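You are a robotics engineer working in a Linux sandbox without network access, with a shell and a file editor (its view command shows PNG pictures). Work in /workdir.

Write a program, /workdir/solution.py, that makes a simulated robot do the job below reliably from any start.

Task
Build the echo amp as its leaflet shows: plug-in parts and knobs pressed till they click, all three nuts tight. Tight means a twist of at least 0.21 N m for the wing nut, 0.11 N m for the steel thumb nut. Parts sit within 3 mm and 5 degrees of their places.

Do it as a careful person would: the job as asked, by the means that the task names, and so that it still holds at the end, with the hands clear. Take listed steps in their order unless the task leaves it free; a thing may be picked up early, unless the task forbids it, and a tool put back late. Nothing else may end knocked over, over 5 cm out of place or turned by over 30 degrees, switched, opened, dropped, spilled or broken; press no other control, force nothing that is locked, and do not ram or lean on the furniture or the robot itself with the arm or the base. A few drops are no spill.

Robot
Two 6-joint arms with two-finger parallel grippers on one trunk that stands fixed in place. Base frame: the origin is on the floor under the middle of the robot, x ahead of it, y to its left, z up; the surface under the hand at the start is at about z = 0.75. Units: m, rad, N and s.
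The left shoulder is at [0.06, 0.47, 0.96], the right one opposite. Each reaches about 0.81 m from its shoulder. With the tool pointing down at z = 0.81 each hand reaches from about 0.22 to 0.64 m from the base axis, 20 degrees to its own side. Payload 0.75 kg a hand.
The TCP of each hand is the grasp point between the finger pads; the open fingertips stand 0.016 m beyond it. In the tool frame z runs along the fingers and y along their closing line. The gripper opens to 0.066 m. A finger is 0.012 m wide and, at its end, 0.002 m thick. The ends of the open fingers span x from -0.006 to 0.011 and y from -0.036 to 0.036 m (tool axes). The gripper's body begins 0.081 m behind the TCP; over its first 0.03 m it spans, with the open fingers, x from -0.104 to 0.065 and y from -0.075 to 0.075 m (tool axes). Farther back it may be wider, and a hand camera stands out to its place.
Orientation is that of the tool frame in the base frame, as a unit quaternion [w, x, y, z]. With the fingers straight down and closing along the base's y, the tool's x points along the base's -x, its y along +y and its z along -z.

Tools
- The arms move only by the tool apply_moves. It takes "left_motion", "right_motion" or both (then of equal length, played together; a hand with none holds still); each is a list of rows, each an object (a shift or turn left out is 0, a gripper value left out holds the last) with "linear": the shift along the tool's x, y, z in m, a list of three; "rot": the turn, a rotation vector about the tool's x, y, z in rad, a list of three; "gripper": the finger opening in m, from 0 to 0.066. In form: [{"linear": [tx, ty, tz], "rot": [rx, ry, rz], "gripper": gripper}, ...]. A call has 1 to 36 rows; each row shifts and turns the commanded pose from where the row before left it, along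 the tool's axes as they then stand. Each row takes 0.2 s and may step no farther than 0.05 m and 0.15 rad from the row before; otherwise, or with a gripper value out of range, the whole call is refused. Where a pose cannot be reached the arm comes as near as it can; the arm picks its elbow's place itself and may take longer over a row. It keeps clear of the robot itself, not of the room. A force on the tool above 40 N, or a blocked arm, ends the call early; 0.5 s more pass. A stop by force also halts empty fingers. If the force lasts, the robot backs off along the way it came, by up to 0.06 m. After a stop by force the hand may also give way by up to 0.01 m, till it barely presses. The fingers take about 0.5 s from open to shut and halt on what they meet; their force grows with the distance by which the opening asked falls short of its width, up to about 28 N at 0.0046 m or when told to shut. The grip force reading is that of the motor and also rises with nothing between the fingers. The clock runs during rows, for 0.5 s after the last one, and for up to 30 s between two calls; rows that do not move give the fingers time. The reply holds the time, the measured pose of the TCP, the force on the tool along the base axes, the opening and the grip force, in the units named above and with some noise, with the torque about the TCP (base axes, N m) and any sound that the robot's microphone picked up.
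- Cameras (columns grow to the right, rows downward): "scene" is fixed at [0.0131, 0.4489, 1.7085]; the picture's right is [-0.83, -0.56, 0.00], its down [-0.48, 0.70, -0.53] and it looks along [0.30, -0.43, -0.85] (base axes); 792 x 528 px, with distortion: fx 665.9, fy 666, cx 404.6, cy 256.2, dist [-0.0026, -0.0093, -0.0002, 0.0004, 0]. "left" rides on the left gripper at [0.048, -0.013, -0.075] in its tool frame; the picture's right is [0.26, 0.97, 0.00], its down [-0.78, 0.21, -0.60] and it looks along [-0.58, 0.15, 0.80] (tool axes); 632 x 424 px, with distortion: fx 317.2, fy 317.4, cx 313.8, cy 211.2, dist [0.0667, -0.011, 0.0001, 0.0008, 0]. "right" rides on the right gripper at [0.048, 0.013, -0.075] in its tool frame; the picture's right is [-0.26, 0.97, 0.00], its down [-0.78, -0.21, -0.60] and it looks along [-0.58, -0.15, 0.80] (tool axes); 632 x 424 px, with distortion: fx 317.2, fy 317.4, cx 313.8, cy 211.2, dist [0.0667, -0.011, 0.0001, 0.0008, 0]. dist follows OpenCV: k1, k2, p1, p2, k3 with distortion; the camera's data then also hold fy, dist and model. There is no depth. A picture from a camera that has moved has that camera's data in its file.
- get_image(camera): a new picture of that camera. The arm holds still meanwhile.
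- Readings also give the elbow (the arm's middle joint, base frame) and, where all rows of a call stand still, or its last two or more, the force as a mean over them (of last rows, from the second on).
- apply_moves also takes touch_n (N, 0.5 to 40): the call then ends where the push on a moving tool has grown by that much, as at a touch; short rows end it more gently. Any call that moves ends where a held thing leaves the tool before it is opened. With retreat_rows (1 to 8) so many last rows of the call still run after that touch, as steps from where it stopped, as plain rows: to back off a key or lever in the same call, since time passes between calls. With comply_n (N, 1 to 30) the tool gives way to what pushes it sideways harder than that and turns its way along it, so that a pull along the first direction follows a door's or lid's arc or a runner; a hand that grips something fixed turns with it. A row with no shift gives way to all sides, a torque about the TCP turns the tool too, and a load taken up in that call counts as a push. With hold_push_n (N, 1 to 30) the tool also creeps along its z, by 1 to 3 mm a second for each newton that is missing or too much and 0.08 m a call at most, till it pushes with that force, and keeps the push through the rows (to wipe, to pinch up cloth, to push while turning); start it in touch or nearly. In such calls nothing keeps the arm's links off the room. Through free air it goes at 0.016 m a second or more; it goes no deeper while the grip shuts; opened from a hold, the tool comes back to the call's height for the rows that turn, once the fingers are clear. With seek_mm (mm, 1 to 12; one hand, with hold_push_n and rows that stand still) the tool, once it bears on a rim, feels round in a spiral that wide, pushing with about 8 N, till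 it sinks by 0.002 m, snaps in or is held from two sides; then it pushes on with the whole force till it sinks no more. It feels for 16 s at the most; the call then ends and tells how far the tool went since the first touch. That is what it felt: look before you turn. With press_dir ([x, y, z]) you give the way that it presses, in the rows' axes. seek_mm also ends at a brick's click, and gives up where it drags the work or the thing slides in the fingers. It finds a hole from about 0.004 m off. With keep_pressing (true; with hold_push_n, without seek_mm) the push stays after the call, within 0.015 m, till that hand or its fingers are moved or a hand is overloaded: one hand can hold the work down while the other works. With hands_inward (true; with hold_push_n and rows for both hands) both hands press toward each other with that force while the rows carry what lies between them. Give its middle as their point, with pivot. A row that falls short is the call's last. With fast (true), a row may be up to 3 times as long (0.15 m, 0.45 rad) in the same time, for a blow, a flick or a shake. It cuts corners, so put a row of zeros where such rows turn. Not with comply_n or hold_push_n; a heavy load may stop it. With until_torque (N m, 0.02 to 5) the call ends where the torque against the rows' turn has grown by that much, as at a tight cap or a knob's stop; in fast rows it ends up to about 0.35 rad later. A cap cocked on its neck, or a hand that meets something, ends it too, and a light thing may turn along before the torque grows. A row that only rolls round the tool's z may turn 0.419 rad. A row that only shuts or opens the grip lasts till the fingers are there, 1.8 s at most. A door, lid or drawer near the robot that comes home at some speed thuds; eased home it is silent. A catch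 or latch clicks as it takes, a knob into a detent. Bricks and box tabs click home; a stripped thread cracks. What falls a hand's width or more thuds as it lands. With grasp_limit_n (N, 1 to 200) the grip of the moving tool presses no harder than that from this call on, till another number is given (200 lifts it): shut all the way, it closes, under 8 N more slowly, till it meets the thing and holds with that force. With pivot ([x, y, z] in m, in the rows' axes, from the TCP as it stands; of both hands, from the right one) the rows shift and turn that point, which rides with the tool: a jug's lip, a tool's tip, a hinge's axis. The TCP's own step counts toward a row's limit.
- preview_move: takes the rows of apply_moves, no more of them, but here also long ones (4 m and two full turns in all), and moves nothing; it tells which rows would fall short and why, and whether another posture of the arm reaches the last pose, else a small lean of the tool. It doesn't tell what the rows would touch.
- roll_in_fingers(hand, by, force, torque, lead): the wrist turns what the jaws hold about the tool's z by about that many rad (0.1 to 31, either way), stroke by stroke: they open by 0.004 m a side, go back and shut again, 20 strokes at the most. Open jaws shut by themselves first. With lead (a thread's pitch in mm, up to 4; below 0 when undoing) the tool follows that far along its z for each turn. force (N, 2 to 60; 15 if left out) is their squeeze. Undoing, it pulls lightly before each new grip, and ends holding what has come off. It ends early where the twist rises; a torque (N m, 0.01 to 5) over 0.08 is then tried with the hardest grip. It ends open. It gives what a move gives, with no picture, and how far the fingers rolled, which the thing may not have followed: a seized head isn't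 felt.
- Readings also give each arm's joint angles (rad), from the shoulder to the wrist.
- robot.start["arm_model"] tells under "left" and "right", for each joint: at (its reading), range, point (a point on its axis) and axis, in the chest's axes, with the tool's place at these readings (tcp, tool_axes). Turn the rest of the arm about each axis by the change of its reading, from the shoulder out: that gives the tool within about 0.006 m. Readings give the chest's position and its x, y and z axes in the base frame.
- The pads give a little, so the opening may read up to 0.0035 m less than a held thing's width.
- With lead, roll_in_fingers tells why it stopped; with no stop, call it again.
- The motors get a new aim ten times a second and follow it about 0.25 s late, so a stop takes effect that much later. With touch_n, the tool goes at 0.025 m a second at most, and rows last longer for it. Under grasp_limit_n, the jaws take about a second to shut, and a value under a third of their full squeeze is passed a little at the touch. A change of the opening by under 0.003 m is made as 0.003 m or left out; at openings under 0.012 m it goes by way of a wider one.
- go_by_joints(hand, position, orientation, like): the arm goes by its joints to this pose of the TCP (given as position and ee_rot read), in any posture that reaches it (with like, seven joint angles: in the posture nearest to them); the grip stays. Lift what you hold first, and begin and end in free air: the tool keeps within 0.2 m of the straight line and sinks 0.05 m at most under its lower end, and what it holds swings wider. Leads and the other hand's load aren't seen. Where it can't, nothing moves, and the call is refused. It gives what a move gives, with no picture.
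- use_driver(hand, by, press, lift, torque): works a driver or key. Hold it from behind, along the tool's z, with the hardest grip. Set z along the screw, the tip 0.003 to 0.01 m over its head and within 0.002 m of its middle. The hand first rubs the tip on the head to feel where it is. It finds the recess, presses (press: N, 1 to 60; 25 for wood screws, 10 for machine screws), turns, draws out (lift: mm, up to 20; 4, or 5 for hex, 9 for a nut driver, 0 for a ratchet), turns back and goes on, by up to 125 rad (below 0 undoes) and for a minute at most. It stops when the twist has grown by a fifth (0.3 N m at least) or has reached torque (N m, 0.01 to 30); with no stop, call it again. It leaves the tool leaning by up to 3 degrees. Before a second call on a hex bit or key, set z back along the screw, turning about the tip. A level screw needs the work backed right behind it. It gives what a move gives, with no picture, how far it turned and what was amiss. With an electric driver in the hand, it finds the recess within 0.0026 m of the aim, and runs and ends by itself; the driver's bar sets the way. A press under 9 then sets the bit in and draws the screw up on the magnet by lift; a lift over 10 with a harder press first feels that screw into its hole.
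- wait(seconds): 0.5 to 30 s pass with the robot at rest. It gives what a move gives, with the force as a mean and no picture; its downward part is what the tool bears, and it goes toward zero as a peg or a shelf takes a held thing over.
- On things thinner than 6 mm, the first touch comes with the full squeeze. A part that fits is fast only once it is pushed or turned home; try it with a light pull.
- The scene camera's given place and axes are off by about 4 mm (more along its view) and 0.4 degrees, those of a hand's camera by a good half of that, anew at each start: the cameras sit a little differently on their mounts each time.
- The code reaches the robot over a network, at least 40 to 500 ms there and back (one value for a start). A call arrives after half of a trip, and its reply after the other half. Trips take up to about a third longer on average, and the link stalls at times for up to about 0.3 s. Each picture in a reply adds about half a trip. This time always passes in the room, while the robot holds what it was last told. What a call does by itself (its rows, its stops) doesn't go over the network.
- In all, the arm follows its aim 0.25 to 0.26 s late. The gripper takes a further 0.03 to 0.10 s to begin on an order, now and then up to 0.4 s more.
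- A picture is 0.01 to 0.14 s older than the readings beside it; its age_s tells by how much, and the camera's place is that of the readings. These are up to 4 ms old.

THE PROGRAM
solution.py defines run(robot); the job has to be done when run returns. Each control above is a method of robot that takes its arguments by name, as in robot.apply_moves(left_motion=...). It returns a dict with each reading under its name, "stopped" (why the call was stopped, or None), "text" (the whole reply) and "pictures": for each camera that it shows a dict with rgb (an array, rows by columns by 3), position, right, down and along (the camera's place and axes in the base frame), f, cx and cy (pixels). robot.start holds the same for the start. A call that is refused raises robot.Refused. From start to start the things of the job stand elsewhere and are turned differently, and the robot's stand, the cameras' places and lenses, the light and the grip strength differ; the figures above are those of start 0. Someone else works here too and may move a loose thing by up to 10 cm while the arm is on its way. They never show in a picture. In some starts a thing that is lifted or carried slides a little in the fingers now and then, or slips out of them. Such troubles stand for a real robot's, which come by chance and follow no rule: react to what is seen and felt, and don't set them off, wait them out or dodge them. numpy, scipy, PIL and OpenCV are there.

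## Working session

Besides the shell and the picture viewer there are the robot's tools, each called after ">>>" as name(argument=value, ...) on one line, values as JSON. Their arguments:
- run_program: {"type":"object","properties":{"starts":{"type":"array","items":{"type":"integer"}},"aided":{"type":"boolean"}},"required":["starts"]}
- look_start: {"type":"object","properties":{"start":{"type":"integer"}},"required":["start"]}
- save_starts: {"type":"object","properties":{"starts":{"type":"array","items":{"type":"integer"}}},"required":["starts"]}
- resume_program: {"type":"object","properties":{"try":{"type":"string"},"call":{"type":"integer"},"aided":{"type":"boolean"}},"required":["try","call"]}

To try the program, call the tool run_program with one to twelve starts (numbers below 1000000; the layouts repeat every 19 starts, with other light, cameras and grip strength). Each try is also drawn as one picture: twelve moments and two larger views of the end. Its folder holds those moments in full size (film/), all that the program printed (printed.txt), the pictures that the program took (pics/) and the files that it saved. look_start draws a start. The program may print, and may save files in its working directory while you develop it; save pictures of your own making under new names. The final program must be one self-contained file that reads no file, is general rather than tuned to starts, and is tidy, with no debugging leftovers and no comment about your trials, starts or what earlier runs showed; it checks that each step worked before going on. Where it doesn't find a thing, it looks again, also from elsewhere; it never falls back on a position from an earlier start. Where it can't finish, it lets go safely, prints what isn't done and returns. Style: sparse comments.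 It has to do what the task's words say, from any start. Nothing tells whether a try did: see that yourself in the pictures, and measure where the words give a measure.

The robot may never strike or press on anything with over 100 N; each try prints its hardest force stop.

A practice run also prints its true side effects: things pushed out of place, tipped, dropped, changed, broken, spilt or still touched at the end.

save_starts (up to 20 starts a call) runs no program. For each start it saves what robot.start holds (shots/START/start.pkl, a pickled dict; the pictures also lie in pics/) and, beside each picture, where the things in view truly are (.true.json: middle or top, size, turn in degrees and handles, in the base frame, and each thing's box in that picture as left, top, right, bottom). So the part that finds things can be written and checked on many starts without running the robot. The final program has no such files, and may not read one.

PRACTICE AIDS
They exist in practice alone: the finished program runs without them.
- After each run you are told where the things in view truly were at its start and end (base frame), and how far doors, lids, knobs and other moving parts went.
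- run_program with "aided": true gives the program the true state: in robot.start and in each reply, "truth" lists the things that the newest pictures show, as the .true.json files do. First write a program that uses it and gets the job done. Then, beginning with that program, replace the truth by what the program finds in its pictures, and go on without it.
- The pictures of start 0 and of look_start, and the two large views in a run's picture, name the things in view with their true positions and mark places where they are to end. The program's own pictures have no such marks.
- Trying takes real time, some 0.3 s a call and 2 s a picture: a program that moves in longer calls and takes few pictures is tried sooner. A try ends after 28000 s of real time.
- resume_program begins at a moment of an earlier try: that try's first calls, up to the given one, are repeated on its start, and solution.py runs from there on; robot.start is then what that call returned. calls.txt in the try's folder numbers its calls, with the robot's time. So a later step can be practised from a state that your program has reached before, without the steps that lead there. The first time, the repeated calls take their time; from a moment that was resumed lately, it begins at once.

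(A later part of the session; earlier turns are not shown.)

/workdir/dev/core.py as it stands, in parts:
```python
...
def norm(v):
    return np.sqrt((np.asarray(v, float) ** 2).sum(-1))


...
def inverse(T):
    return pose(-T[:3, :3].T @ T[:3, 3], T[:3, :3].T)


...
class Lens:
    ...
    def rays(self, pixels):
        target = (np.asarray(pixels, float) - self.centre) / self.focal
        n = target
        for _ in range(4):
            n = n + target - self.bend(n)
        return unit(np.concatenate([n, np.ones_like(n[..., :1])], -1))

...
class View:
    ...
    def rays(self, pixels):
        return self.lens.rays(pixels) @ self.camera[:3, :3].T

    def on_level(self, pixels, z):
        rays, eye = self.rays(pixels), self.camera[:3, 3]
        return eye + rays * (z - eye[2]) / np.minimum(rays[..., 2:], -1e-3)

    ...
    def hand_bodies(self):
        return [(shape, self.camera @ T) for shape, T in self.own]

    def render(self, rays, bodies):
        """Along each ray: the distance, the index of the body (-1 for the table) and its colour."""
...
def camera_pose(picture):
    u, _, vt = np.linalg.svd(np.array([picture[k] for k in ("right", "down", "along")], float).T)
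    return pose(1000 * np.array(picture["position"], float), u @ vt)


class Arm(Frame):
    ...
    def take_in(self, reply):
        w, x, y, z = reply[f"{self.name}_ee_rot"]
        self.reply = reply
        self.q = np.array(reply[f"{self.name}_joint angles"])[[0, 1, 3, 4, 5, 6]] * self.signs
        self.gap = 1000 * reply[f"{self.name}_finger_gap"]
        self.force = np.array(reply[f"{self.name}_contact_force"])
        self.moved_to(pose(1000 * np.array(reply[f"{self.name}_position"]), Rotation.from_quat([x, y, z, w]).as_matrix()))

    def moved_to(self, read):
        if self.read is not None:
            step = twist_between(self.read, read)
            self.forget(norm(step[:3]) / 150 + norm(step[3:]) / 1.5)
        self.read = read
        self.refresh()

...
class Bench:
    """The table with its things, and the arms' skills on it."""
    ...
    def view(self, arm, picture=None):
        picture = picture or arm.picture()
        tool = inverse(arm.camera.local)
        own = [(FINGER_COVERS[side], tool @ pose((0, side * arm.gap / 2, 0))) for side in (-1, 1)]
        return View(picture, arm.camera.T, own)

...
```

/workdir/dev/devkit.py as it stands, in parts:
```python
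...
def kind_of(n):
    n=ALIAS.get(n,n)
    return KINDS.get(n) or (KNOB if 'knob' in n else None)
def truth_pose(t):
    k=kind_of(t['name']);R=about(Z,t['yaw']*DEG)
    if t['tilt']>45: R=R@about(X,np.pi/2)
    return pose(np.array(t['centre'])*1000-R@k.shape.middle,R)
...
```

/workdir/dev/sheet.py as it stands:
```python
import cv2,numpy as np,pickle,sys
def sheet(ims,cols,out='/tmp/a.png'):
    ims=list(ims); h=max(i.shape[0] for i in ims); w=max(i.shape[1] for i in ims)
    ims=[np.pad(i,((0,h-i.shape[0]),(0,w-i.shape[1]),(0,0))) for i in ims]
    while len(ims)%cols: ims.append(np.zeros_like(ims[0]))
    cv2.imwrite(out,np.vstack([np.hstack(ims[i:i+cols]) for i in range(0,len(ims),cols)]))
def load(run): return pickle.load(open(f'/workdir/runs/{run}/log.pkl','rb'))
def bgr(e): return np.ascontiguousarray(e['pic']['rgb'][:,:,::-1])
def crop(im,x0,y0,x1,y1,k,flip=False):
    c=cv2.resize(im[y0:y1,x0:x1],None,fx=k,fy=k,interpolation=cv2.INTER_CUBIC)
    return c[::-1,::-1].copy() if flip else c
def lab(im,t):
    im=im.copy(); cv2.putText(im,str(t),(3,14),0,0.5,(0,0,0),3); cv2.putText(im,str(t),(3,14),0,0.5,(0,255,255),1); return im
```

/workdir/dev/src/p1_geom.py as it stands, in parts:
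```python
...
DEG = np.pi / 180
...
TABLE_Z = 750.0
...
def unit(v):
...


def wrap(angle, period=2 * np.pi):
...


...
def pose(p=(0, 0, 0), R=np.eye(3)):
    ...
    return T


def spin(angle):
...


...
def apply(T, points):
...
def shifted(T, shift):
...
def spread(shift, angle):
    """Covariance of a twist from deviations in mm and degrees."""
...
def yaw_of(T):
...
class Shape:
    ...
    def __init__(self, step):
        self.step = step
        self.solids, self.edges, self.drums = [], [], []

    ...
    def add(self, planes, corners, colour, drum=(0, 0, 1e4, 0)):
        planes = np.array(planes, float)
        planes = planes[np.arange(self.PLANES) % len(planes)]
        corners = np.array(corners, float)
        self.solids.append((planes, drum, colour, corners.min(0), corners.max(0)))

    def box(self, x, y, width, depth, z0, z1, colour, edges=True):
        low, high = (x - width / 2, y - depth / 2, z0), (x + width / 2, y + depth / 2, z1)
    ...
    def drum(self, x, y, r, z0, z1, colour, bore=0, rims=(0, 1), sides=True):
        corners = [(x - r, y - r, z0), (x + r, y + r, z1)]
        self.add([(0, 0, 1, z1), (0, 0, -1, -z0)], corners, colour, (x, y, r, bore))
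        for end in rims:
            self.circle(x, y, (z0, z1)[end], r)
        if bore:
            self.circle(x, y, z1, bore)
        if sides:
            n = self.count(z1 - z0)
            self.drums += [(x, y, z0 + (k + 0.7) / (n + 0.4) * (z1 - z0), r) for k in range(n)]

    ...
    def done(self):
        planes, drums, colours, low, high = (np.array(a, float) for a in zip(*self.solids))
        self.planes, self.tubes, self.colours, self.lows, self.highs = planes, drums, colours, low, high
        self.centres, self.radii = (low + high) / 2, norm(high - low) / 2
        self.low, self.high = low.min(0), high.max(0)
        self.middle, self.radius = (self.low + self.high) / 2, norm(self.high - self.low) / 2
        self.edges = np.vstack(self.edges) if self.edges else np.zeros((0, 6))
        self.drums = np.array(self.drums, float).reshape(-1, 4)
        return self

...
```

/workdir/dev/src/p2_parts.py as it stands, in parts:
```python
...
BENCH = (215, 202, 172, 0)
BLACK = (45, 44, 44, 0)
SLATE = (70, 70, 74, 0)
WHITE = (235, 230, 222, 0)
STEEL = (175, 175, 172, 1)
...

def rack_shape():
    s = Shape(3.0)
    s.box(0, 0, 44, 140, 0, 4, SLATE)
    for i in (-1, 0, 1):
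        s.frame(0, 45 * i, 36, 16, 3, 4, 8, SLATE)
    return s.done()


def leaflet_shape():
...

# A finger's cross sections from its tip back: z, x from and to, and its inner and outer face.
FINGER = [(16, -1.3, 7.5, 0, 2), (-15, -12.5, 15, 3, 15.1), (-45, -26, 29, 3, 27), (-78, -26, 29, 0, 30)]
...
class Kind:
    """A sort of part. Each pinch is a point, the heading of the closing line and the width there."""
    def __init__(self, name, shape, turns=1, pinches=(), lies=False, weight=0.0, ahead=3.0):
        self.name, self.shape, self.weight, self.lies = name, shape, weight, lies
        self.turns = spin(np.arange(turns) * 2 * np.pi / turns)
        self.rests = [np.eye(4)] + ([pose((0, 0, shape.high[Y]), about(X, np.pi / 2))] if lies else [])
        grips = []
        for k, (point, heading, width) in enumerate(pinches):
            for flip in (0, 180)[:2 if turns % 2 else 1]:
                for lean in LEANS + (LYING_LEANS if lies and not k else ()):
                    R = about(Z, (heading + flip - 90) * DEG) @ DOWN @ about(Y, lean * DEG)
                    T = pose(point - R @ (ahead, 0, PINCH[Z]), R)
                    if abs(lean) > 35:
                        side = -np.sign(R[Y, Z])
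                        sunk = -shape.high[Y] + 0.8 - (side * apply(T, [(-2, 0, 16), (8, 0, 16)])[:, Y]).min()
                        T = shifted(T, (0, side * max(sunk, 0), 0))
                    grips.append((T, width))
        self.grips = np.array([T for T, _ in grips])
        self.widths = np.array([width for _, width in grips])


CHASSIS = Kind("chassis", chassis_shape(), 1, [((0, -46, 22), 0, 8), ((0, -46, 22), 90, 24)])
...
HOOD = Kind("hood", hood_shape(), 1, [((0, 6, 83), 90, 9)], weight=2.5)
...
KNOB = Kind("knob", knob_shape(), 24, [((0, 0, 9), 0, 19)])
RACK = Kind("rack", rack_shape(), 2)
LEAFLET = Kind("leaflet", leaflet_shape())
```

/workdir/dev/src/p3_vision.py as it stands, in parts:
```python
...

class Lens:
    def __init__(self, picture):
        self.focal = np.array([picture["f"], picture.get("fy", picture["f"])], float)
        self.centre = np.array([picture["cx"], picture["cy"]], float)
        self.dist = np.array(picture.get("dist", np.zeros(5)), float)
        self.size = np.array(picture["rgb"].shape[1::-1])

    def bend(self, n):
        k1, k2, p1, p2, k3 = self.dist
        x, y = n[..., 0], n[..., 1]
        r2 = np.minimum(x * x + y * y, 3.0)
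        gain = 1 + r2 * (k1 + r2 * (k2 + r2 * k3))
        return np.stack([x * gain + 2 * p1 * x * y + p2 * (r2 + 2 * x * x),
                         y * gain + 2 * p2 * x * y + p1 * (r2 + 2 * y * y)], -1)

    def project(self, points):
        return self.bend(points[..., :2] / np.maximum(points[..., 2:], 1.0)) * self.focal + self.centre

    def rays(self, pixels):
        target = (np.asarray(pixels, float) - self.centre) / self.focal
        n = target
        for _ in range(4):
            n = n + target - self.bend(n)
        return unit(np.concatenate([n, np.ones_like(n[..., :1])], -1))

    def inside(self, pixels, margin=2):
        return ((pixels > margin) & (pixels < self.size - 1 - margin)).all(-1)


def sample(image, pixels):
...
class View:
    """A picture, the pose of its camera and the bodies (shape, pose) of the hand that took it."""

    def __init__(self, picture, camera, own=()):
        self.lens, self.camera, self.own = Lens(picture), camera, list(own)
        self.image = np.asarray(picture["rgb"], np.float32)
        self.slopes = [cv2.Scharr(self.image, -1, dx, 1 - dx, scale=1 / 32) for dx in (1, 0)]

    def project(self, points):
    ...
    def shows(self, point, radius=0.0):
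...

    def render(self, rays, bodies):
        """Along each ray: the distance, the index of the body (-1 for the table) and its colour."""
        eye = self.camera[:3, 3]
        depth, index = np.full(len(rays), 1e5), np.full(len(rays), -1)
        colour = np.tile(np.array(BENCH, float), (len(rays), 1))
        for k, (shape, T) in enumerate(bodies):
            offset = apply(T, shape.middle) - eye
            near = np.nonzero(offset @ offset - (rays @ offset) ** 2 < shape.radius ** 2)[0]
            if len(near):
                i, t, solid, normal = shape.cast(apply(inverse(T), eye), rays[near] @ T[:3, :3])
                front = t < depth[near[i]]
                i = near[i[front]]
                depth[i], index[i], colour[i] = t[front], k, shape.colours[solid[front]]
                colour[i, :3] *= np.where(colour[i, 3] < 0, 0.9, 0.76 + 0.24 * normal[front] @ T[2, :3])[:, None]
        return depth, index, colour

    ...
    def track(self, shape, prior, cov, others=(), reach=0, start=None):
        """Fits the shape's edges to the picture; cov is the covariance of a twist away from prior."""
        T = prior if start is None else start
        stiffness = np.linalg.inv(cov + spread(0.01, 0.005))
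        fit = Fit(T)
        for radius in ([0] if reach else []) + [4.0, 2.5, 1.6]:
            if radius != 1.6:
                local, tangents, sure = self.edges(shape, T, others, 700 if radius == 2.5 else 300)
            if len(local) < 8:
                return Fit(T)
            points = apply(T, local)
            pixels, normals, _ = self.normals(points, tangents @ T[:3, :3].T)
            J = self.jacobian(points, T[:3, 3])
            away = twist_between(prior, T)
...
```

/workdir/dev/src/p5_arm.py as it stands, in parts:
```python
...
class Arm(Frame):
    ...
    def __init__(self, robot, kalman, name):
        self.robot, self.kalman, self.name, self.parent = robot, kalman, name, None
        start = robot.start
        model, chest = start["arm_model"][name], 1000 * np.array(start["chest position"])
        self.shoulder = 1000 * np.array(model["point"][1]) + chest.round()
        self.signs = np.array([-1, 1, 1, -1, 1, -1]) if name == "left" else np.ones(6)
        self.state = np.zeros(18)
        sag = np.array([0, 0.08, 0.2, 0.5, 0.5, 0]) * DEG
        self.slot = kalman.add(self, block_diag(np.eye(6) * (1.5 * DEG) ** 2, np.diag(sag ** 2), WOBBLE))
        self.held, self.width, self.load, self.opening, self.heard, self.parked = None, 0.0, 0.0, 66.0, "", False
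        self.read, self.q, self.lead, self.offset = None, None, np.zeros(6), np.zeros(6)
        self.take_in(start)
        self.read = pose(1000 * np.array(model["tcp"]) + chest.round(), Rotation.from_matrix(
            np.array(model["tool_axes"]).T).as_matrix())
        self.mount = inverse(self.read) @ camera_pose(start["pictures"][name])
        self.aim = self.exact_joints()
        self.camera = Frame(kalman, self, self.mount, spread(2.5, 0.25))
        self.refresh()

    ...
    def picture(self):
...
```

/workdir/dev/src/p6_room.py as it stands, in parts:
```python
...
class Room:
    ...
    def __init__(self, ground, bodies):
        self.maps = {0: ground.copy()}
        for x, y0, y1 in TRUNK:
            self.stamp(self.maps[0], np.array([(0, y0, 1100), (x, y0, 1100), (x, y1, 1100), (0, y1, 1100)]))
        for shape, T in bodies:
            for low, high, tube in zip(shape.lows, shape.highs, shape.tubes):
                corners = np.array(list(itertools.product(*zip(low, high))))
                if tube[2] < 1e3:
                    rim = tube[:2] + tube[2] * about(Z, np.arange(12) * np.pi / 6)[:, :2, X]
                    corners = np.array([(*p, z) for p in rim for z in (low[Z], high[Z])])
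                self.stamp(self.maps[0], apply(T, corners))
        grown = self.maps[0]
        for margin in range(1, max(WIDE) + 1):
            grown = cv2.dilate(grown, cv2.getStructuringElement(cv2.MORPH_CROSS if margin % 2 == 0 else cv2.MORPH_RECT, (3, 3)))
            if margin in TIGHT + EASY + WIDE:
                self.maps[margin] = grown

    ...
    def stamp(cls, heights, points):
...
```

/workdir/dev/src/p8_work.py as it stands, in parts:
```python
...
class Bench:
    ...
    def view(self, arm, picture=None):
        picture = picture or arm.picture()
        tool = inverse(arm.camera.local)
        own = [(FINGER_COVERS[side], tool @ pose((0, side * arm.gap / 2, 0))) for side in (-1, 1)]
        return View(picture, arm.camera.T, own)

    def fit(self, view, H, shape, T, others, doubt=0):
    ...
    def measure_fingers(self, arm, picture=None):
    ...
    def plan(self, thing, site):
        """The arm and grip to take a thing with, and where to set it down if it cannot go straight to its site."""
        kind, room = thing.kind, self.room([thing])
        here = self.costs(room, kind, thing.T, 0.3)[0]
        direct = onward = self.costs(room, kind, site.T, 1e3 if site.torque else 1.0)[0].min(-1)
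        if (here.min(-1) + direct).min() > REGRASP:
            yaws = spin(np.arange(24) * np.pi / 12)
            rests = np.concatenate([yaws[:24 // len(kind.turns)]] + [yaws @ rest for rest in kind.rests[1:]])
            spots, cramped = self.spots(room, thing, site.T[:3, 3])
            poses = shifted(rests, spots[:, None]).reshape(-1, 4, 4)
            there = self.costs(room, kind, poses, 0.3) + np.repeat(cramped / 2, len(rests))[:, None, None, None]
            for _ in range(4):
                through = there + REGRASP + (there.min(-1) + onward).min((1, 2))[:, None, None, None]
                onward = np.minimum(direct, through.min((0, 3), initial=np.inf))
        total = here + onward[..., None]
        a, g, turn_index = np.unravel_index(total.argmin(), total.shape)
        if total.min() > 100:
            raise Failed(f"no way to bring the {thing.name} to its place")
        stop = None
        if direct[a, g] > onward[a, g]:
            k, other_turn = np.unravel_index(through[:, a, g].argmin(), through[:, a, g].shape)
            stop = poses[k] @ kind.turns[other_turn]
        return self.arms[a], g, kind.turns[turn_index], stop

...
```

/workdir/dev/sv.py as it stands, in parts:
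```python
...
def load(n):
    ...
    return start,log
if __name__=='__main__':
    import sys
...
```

View /tmp/a.png

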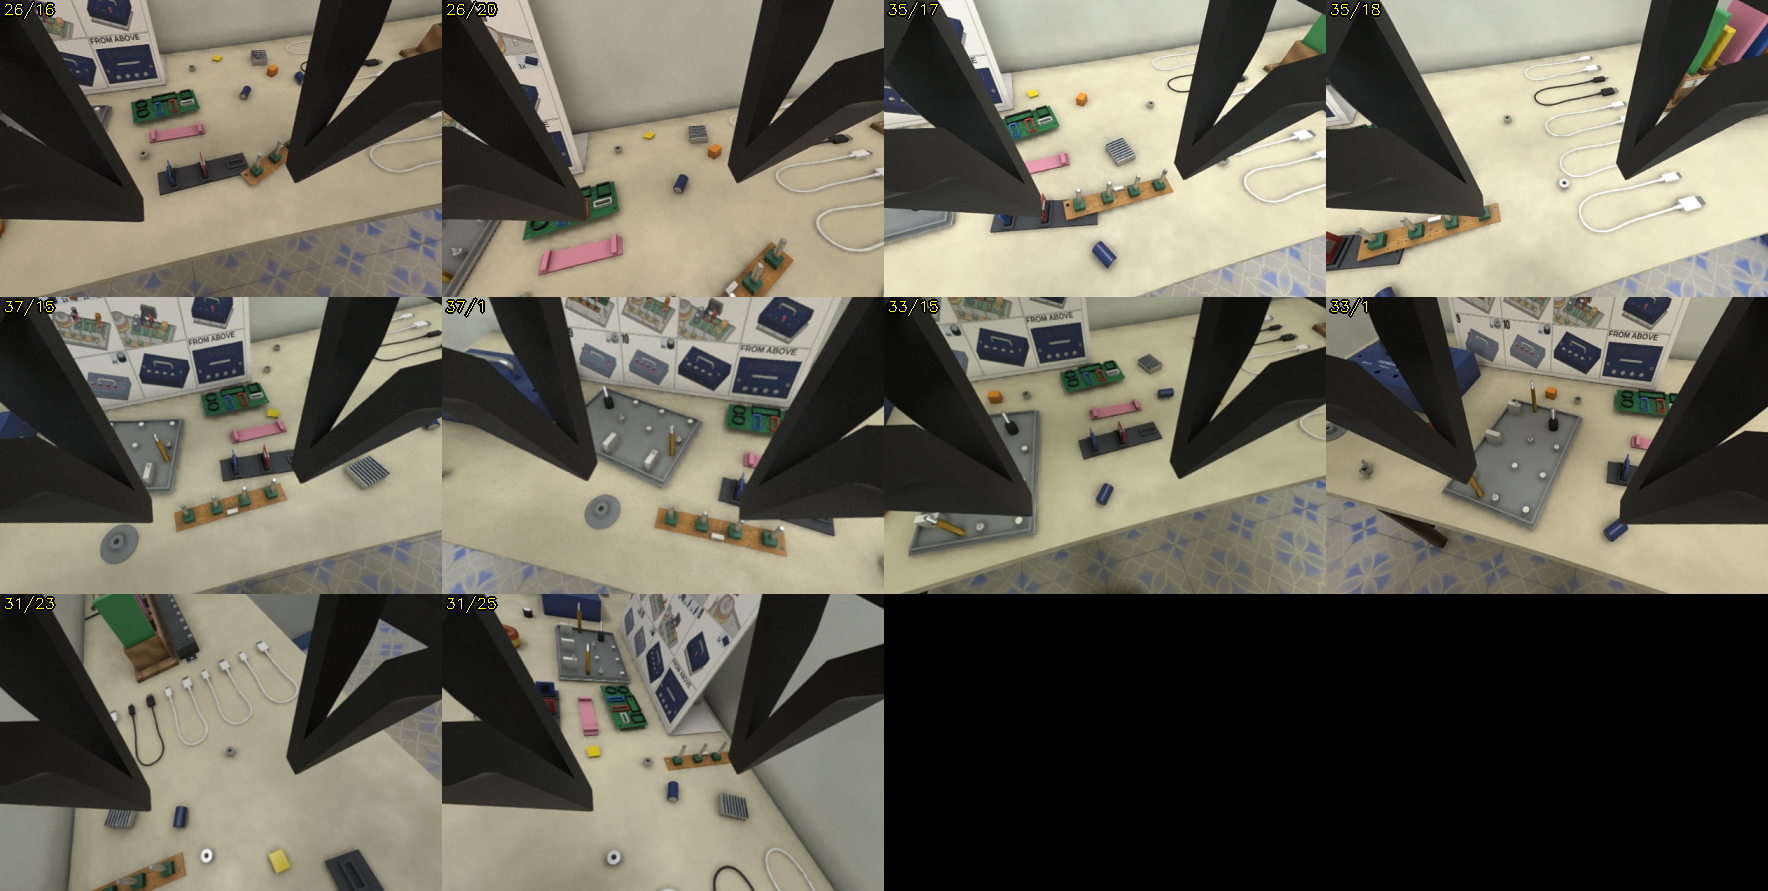

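```bash
cd /workdir/dev; cat > t9.py <<'EOF'
from sv import *
for n in (20,22,26,33,35):
    start,log=load(n)
    class R: pass
    R.start=start;b=Bench(R);rows=[]
    for e in log:
        arm=b.arms[e['hand']=='right'];arm.take_in(e['reply']);arm.moved_to(camera_pose(e['pic'])@inverse(arm.mount));v=b.view(arm,e['pic'])
        u=np.stack(np.meshgrid(np.arange(4,632,8),np.arange(4,424,8)),-1).reshape(-1,2)
        P=v.on_level(u,750);ok=(v.render(v.rays(u),v.hand_bodies())[1]<0)&(P[:,0]>270)&(P[:,0]<660)&(P[:,1]>-560)&(P[:,1]<430)
        c=v.image[u[ok,1],u[ok,0]];f=np.log((c[:,[0,2]]+8)/(c[:,1:2]+8));m=(norm(f-(.06,-.16))<.12)&(c[:,1]>60)
        fing=v.image[u[:,1],u[:,0]][(u[:,1]>250)&((u[:,0]<60)|(u[:,0]>570))]
        if m.sum()>50: rows.append(np.r_[np.median(c[m,1]),np.median(f[m],0)*100,np.percentile(c[m,1],[5,95])/np.median(c[m,1])*100,1.48*np.median(abs(f[m]-np.median(f[m],0)),0)*100,np.percentile(fing[:,1],30)])
        else: rows.append(np.full(8,np.nan))
    rows=np.array(rows)
    for k in (0,1):
        r=rows[14*k:14*k+14];print(n,k,'G',r[:,0].round(),'chroma',np.nanmean(r[:,1:3],0).round(1),np.nanstd(r[:,1:3],0).round(1),'range',np.nanmean(r[:,3:5],0).round(),'noise',np.nanmean(r[:,5:7],0).round(1))
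EOF
python3 t9.py
```

```text
20 0 G [175. 171. 191. 162. 188.  nan 155. 154. 160. 173. 182. 175. 181. 199.] chroma [  5.4 -11.4] [0.1 0.3] range [ 69. 113.] noise [0.5 1.1]
20 1 G [186. 185. 195. 185. 194. 195. 187. 174. 184. 177. 196. 189. 189. 162.] chroma [  4.2 -15.7] [0.2 0.1] range [ 75. 108.] noise [0.6 0.7]
22 0 G [174. 187. 183. 183. 195. 171. 160. 166. 196. 175. 188. 186. 190. 180.] chroma [  2.  -15.4] [0.2 0.5] range [ 62. 109.] noise [0.8 1.3]
22 1 G [176. 169. 196. 198. 182. 211. 192. 164. 184. 178. 184. 171. 174. 161.] chroma [  7.8 -18.3] [0.1 0.2] range [ 64. 108.] noise [0.6 0.9]
26 0 G [160. 187. 180. 168. 164. 138. 161. 164. 170. 176. 192. 172. 172. 190.] chroma [ -1.3 -12.7] [0.1 0.3] range [ 69. 114.] noise [0.7 1.1]
26 1 G [169. 154. 161. 173. 175. 164. 172. 167. 155. 154. 160. 173. 172. 139.] chroma [  7.4 -17.2] [0.1 0.2] range [ 70. 108.] noise [0.8 1.2]
33 0 G [148. 165. 156. 160. 170. 144. 141. 152. 149. 155. 166. 171. 167. 165.] chroma [  5.7 -18.7] [0.1 0.4] range [ 63. 114.] noise [0.7 1.5]
33 1 G [185. 166. 165. 174. 175. 172. 183. 170. 173. 179. 174. 177. 166. 179.] chroma [  2.6 -20.1] [0.1 0.2] range [ 69. 111.] noise [0.6 1.2]
35 0 G [191. 203. 194. 211. 201. 193. 194. 192. 186. 195. 206. 216. 188. 189.] chroma [  4.1 -15.5] [0.2 0.5] range [ 62. 108.] noise [0.6 1.2]
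35 1 G [207. 204. 224. 222. 218. 228. 243. 208. 237. 223. 219. 214. 213. 216.] chroma [  3.1 -14.3] [0.2 0.2] range [ 67. 108.] noise [0.7 0.9]
```

```bash
cd /workdir/dev
python3 - <<'EOF'
p='src/p1_geom.py';s=open(p).read()
s=s.replace("self.solids, self.edges, self.drums = [], [], []","self.solids, self.hulls, self.edges, self.drums = [], [], [], []")
s=s.replace("""        self.solids.append((planes, drum, colour, corners.min(0), corners.max(0)))
""","""        self.solids.append((planes, drum, colour, corners.min(0), corners.max(0)))
        self.hulls.append(corners)
""")
s=s.replace("""        corners = [(x - r, y - r, z0), (x + r, y + r, z1)]
""","""        corners = [(x + r * np.cos(a), y + r * np.sin(a), z) for a in np.arange(12) * np.pi / 6 for z in (z0, z1)]
""")
s=s.replace("""        self.planes, self.tubes, self.colours, self.lows, self.highs = planes, drums, colours, low, high
""","""        self.planes, self.tubes, self.colours = planes, drums, colours
        self.colour = colours[((high - low) * np.roll(high - low, 1, 1)).sum(1).argmax()]
""")
open(p,'w').write(s)
p='src/p6_room.py';s=open(p).read()
i=s.index("            for low, high, tube in zip");j=s.index("        grown = self.maps[0]")
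s=s[:i]+"""            for hull in shape.hulls:
                self.stamp(self.maps[0], apply(T, hull))
"""+s[j:]
open(p,'w').write(s)
p='src/p3_vision.py';s=open(p).read()
s=s.replace('''class Lens:''','''def shade(rgb):
    """Two hues and the brightness of colours, as logarithms against the table's."""
    logs = np.log((np.asarray(rgb, np.float32)[..., :3] + 14) / (np.float32(BENCH[:3]) + 14))
    return logs @ np.float32([[1, 0, 1 / 3], [-1, -1, 1 / 3], [0, 1, 1 / 3]])


def strangeness(shades):
    """From 0 for bare table, lit or in shadow, to 1 for anything else."""
    light = np.maximum(shades[..., 2] - 0.15, 0) / 0.08 + np.maximum(-0.55 - shades[..., 2], 0) / 0.2
    return 1 - np.exp(-(((shades[..., 0] / 0.04) ** 2 + (shades[..., 1] / 0.06) ** 2) ** 2 + light ** 2))


def likeness(shades, colour):
    """How well shades of a picture pass for a colour."""
    colour = np.asarray(colour, np.float32)
    own, mirrors = shade(colour), colour[..., 3] > 0
    hue = np.where(mirrors, 0.16, 0.13 + 0.3 * np.hypot(own[..., 0], own[..., 1]))
    off = shades - own
    return np.exp(-(off[..., 0] ** 2 + off[..., 1] ** 2) / hue ** 2 - (off[..., 2] / np.where(mirrors, 1.1, 0.65)) ** 2)


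def pixel_grid(columns, rows):
    return np.stack(np.meshgrid(columns, rows), -1).astype(np.float32)


class Lens:''')
s=s.replace('''    def __init__(self, picture, camera, own=()):
        self.lens, self.camera, self.own = Lens(picture), camera, list(own)
        self.image = np.asarray(picture["rgb"], np.float32)
        self.slopes = [cv2.Scharr(self.image, -1, dx, 1 - dx, scale=1 / 32) for dx in (1, 0)]
''','''    def __init__(self, picture, camera, own=(), gain=(1, 1, 1)):
        self.lens, self.camera, self.own = Lens(picture), camera, list(own)
        self.gain = self.balance(picture["rgb"], np.float32(gain))
        self.image = picture["rgb"] * self.gain
        self.slopes = [cv2.Scharr(self.image, -1, dx, 1 - dx, scale=1 / 32) for dx in (1, 0)]

    def balance(self, rgb, gain):
        """The gains that give the table its known colour."""
        pixels = pixel_grid(*(np.arange(4, size, 8) for size in self.lens.size))
        x, y, _ = self.on_level(pixels, TABLE_Z).T
        colours = rgb[4::8, 4::8][((x > 260) & (x < 560) & (y > -540) & (y < 430)).T]
        for tolerance in (0.14, 0.06, 0.03):
            shades = shade(colours * gain)
            bare = (norm(shades[:, :2]) < tolerance) & (shades[:, 2] > -0.6)
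            if bare.sum() > 200:
                gain = gain * np.float32(BENCH[:3] / np.median(colours[bare] * gain, axis=0))
        return gain
''')
s=s.replace('''    def render(self, rays''','''    def cover(self, bodies):
        """Marks the pixels that these bodies or the hand cover."""
        mask = np.zeros(self.lens.size[::-1], np.uint8)
        for shape, T in list(bodies) + self.hand_bodies():
            for hull in shape.hulls if self.shows(apply(T, shape.middle), shape.radius) else ():
                cv2.fillConvexPoly(mask, cv2.convexHull(self.project(apply(T, hull)).round().astype(np.int32)), 1)
        return mask

    def render(self, rays''')
s=s.replace('''        for radius in ([0] if reach else []) + [4.0, 2.5, 1.6]:''','''        for radius in [0] * (reach > 0) + [8.0] * (reach > 12 and shape.radius > 50) + [4.0, 2.5, 1.6]:''')
open(p,'w').write(s)
p='src/p2_parts.py';s=open(p).read()
i=s.index("def rack_shape");j=s.index("# A finger's cross")
s=s[:i]+s[j:]
s=s.replace('''RACK = Kind("rack", rack_shape(), 2)
LEAFLET = Kind("leaflet", leaflet_shape())
''','').replace("SLATE = (70, 70, 74, 0)\n","")
open(p,'w').write(s)
p='src/p8_work.py';s=open(p).read()
s=s.replace('''        return View(picture, arm.camera.T, own)
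''','''        view = View(picture, arm.camera.T, own, arm.gain)
        arm.gain = view.gain
        return view
''')
open(p,'w').write(s)
p='src/p5_arm.py';s=open(p).read()
s=s.replace("self.read, self.q, self.lead, self.offset = None, None, np.zeros(6), np.zeros(6)","self.read, self.q, self.lead, self.offset, self.gain = None, None, np.zeros(6), np.zeros(6), (1, 1, 1)")
open(p,'w').write(s)
EOF
cat > src/p7_find.py <<'EOF'
# ---------------------------------------------------------------- finding things

PACE = 2.0
PLAN = np.stack(np.meshgrid(np.arange(240, 800, PACE), np.arange(-800, 700, PACE), indexing="ij"), -1)


class Scan:
    """A view that is searched for things not yet known. It leaves out what known bodies cover."""

    def __init__(self, view, bodies):
        self.view, self.shades, self.bodies = view, shade(view.image), []
        self.open = 1 - cv2.dilate(view.cover([]), np.ones((9, 9))).astype(np.float32)
        self.leave_out(bodies)
        spots = np.concatenate([PLAN, 0 * PLAN[..., :1] + TABLE_Z + 2], -1)
        local = apply(inverse(view.camera), spots)
        pixels, way = view.lens.project(local), spots - view.camera[:3, 3]
        seen = (local[..., Z] > 30) & view.lens.inside(pixels) & (norm(way[..., :2]) < -1.5 * way[..., Z])
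        self.pixels = np.where(seen[..., None], pixels, -9).astype(np.float32)

    def leave_out(self, bodies):
        self.bodies += bodies
        self.open *= 1 - cv2.dilate(self.view.cover(bodies), np.ones((5, 5)))

    def plan(self):
        """The picture laid over the table's plan: which cells it shows, and their shades."""
        shown = sample(self.open, self.pixels) > 0.99
        return shown, sample(self.shades, self.pixels)[shown]

    def window(self, shape, T, widen):
        """A coarse grid of pixels round a body, with their shades and whether they are open."""
        middle = apply(inverse(self.view.camera), apply(T, shape.middle))
        pace = max(1.0, shape.radius * self.view.lens.focal[0] / middle[Z] / 18)
        half = int(widen * shape.radius * self.view.lens.focal[0] / middle[Z] / pace) + 4
        pixels = pixel_grid(*(u + pace * np.arange(-half, half + 1) for u in self.view.lens.project(middle)))
        return pixels, sample(self.shades, pixels), sample(self.open, pixels)

    def stencil(self, shape, T, rays):
        """The body's colours in a window, its silhouette and a band round that."""
        _, index, colours = self.view.render(rays.reshape(-1, 3), [(shape, T)])
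        inside = np.float32(index >= 0).reshape(rays.shape[:2])
        band = cv2.dilate(inside, np.ones((7, 7))) - cv2.dilate(inside, np.ones((3, 3)))
        return colours.reshape(*inside.shape, 4), inside, band

    def slide(self, shape, poses):
        """Shifts each pose along the table to where its silhouette fits best. Returns merits and poses."""
        pixels, shades, shown = self.window(shape, poses[0], 1.9)
        edge = len(pixels) // 5
        rays = self.view.rays(pixels[edge:-edge, edge:-edge])
        strange = strangeness(shades) * shown
        own = np.float32(strange * likeness(shades, shape.colour))
        found = []
        for T in poses:
            colours, inside, band = self.stencil(shape, T, rays)
            weight = np.float32(inside * (0.25 + likeness(shade(colours), shape.colour)))
            merits = [cv2.matchTemplate(a, b, cv2.TM_CCORR) for a, b in
                      ((own, weight), (shown, weight), (0.35 * strange + 0.65 * own, band), (shown, band))]
            merits = merits[0] / (0.7 * merits[1] + 0.3 * weight.sum() + 1) - merits[2] / (merits[3] + 0.2 * band.sum() + 1)
            row, column = np.array(np.unravel_index(merits.argmax(), merits.shape)) - edge + len(pixels) // 2
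            middle = apply(T, shape.middle)
            found.append((merits.max(), shifted(T, self.view.on_level(pixels[row, column], middle[Z]) - middle)))
        return found

    def judge(self, shape, T):
        """How well the body explains its pixels, and how much of it is in sight."""
        pixels, shades, shown = self.window(shape, T, 1.05)
        colours, inside, band = self.stencil(shape, T, self.view.rays(pixels))
        strange = strangeness(shades)
        agreement = np.where(colours[..., 3] > 0, 0.3 + 0.7 * strange, strange) * likeness(shades, colours)
        clutter = strange * (0.35 + 0.65 * likeness(shades, shape.colour))
        merit = np.average(agreement, weights=inside * shown + 1e-6) - np.average(clutter, weights=band * shown + 1e-6)
        return merit, (inside * shown).sum() / (inside.sum() + 1)

    def sharpness(self, shape, T):
        """How good a look this view gives of the body."""
        middle = apply(T, shape.middle)
        if not self.view.shows(middle):
            return 0.0
        way = self.view.camera[:3, 3] - middle
        return self.judge(shape, T)[1] ** 3 * unit(way)[Z] ** 2 / norm(way)


def seeds(scans, shape, allowed, count):
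    """Points of the table where a patch of the body's colour and size shows."""
    own, strange, weight = np.zeros((3, *PLAN.shape[:2]), np.float32)
    for scan in scans:
        shown, shades = scan.plan()
        odd = strangeness(shades)
        weight[shown] += 1
        strange[shown] += odd
        own[shown] += odd * likeness(shades, shape.colour)
    size = 0.3 * np.sqrt(np.sort(shape.high - shape.low)[1:].prod()) / PACE

    def mean(values, sigma):
        return cv2.GaussianBlur(values, (0, 0), sigma) / (cv2.GaussianBlur(weight, (0, 0), sigma) + 0.2)

    merit = allowed * (mean(own, size) - mean(0.3 * strange + 0.7 * own, 2.2 * size))
    points = []
    while len(points) < count and merit.max() > 0.02:
        points.append(np.r_[PLAN[np.unravel_index(merit.argmax(), merit.shape)], TABLE_Z])
        merit[norm(PLAN - points[-1][:2]) < 0.8 * shape.radius + 5] = 0
    return points


def examine(scans, kind, T, cov):
    """Fits a guess to the best views. Returns its merit and its pose."""
    scans = sorted(((scan.sharpness(kind.shape, T), k) for k, scan in enumerate(scans)), reverse=True)[:4], scans
    scans = [scans[1][k] for sharpness, k in scans[0] if sharpness > 0.15 * scans[0][0][0]]
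    for scan in scans:
        fit = scan.view.track(kind.shape, T, cov, scan.bodies, 6)
        if fit.share > 0.5:
            T, cov = fit.T, np.linalg.inv(np.linalg.inv(cov) + 0.1 * fit.info)
    merits = []
    for scan in scans:
        fit = scan.view.track(kind.shape, T, spread(1.5, 0.7), scan.bodies)
        merits.append((scan.judge(kind.shape, fit.T)[0], fit.share))
    examine.last = np.round(np.mean(merits, 0), 2) if merits else 0, len(merits)
    return np.sum(merits) / (len(merits) + 0.2), T


def find(scans, kind, rests, allowed, count, cov):
    """The best candidates for a kind of part, as merit and pose."""
    shape, found = kind.shape, []
    for point in seeds(scans, shape, allowed, count):
        poses = shifted(rests, point)
        scan = max(scans, key=lambda scan: scan.sharpness(shape, poses[0]))
        if scan.sharpness(shape, poses[0]):
            guesses = sorted(scan.slide(shape, poses), key=lambda guess: -guess[0])
            guesses = [T for merit, T in guesses[:4 if len(kind.turns) == 1 else 2] if merit > 0.12]
            found += sorted(((*examine(scans, kind, T, cov), examine.last) for T in guesses), key=lambda guess: -guess[0])[:1]
    return sorted(found, key=lambda guess: -guess[0])


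EOF
python3 - <<'EOF'
p='/workdir/dev/src/p2_parts.py';s=open(p).read()
s=s.replace('''        grips = []
        for k, (point''','''        yaws = spin(np.arange(24) * np.pi / 12)
        self.poses = np.concatenate([yaws[:24 // turns]] + [yaws @ rest for rest in self.rests[1:]])
        grips = []
        for k, (point''')
open(p,'w').write(s)
EOF
python3 build.py; cat > t10.py <<'EOF'
from sv import *
import sys
def replay(n):
    start,log=load(n)
    class R: pass
    R.start=start;b=Bench(R);truth={}
    for e in log:
        for t in e['truth']: truth[(t['name'],tuple(np.round(t['centre'],2)))]=t
    return b,start,log,list(truth.values())
def recall(b,e):
    arm=b.arms[e['hand']=='right'];arm.take_in(e['reply']);arm.moved_to(camera_pose(e['pic'])@inverse(arm.mount));return arm,b.view(arm,e['pic'])
if __name__=='__main__':
  for n in sys.argv[1:]:
    b,start,log,truth=replay(n)
    for a in b.arms: b.measure_fingers(a,start['pictures'][a.name])
    for i in (0,14):
        arm,v=recall(b,log[i]);t0=time.time()
        sc=Scan(v,[]);allowed=PLAN[...,0]<640
        for k in (CHASSIS,HOOD):
            f=find([sc],k,k.poses,allowed,3,spread((15,15,12),(4,4,6)));T=truth_pose([t for t in truth if kind_of(t['name']) is k][0])
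            print(n,i,k.name,[(round(m,2),l[0],(P[:3,3]-T[:3,3]).round(),round(wrap(yaw_of(P)-yaw_of(T))/DEG)) for m,P,l in f[:2]],round(time.time()-t0,1))
EOF
python3 t10.py 20 21 22 26 33 35 37
```

```text
Traceback (most recent call last):
  File "/workdir/dev/t10.py", line 15, in <module>
    for a in b.arms: b.measure_fingers(a,start['pictures'][a.name])
                     ~~~~~~~~~~~~~~~~~^^^^^^^^^^^^^^^^^^^^^^^^^^^^^
  File "/workdir/dev/core.py", line 1411, in measure_fingers
    fit = self.fit(view, H, FINGERS[side], T, [])
  File "/workdir/dev/core.py", line 1378, in fit
    return view.track(shape, T, cov, others, reach if reach > 4 else 0)
           ~~~~~~~~~~^^^^^^^^^^^^^^^^^^^^^^^^^^^^^^^^^^^^^^^^^^^^^^^^^^
  File "/workdir/dev/core.py", line 666, in track
    for radius in [0] * (reach > 0) + [8.0] * (reach > 12 and shape.radius > 50) + [4.0, 2.5, 1.6]:
                                      ~~~~~~^~~~~~~~~~~~~~~~~~~~~~~~~~~~~~~~~~~~
TypeError: can't multiply sequence by non-int of type 'numpy.bool'
```

```bash
cd /workdir; ls; ls dev dev/src; wc -l dev/src/*
```

```text
dev
pics
runs
shots
solution.py
start0
dev:
__pycache__
around.py
bench.py
build.py
ch_poses.pkl
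core.py
devkit.py
devmodels.py
e1.py
e10.py
e11.py
e12.py
e13.py
e14.py
e15.py
e2.py
e3.py
e4.py
e5.py
e6.py
e7.py
e8.py
e9.py
jl.py
kin.py
meas.py
old
par.json
plot.py
refine.py
sheet.py
show.py
src
sv.py
t1.py
t10.py
t2.py
t3.py
t4.py
t5.py
t6.py
t7.py
t8.py
t9.py
top.py

dev/src:
p1_geom.py
p2_parts.py
p3_vision.py
p4_filter.py
p5_arm.py
p6_room.py
p7_find.py
p8_work.py
  232 dev/src/p1_geom.py
  232 dev/src/p2_parts.py
  238 dev/src/p3_vision.py
   83 dev/src/p4_filter.py
  243 dev/src/p5_arm.py
  138 dev/src/p6_room.py
  132 dev/src/p7_find.py
  377 dev/src/p8_work.py
 1675 total
```

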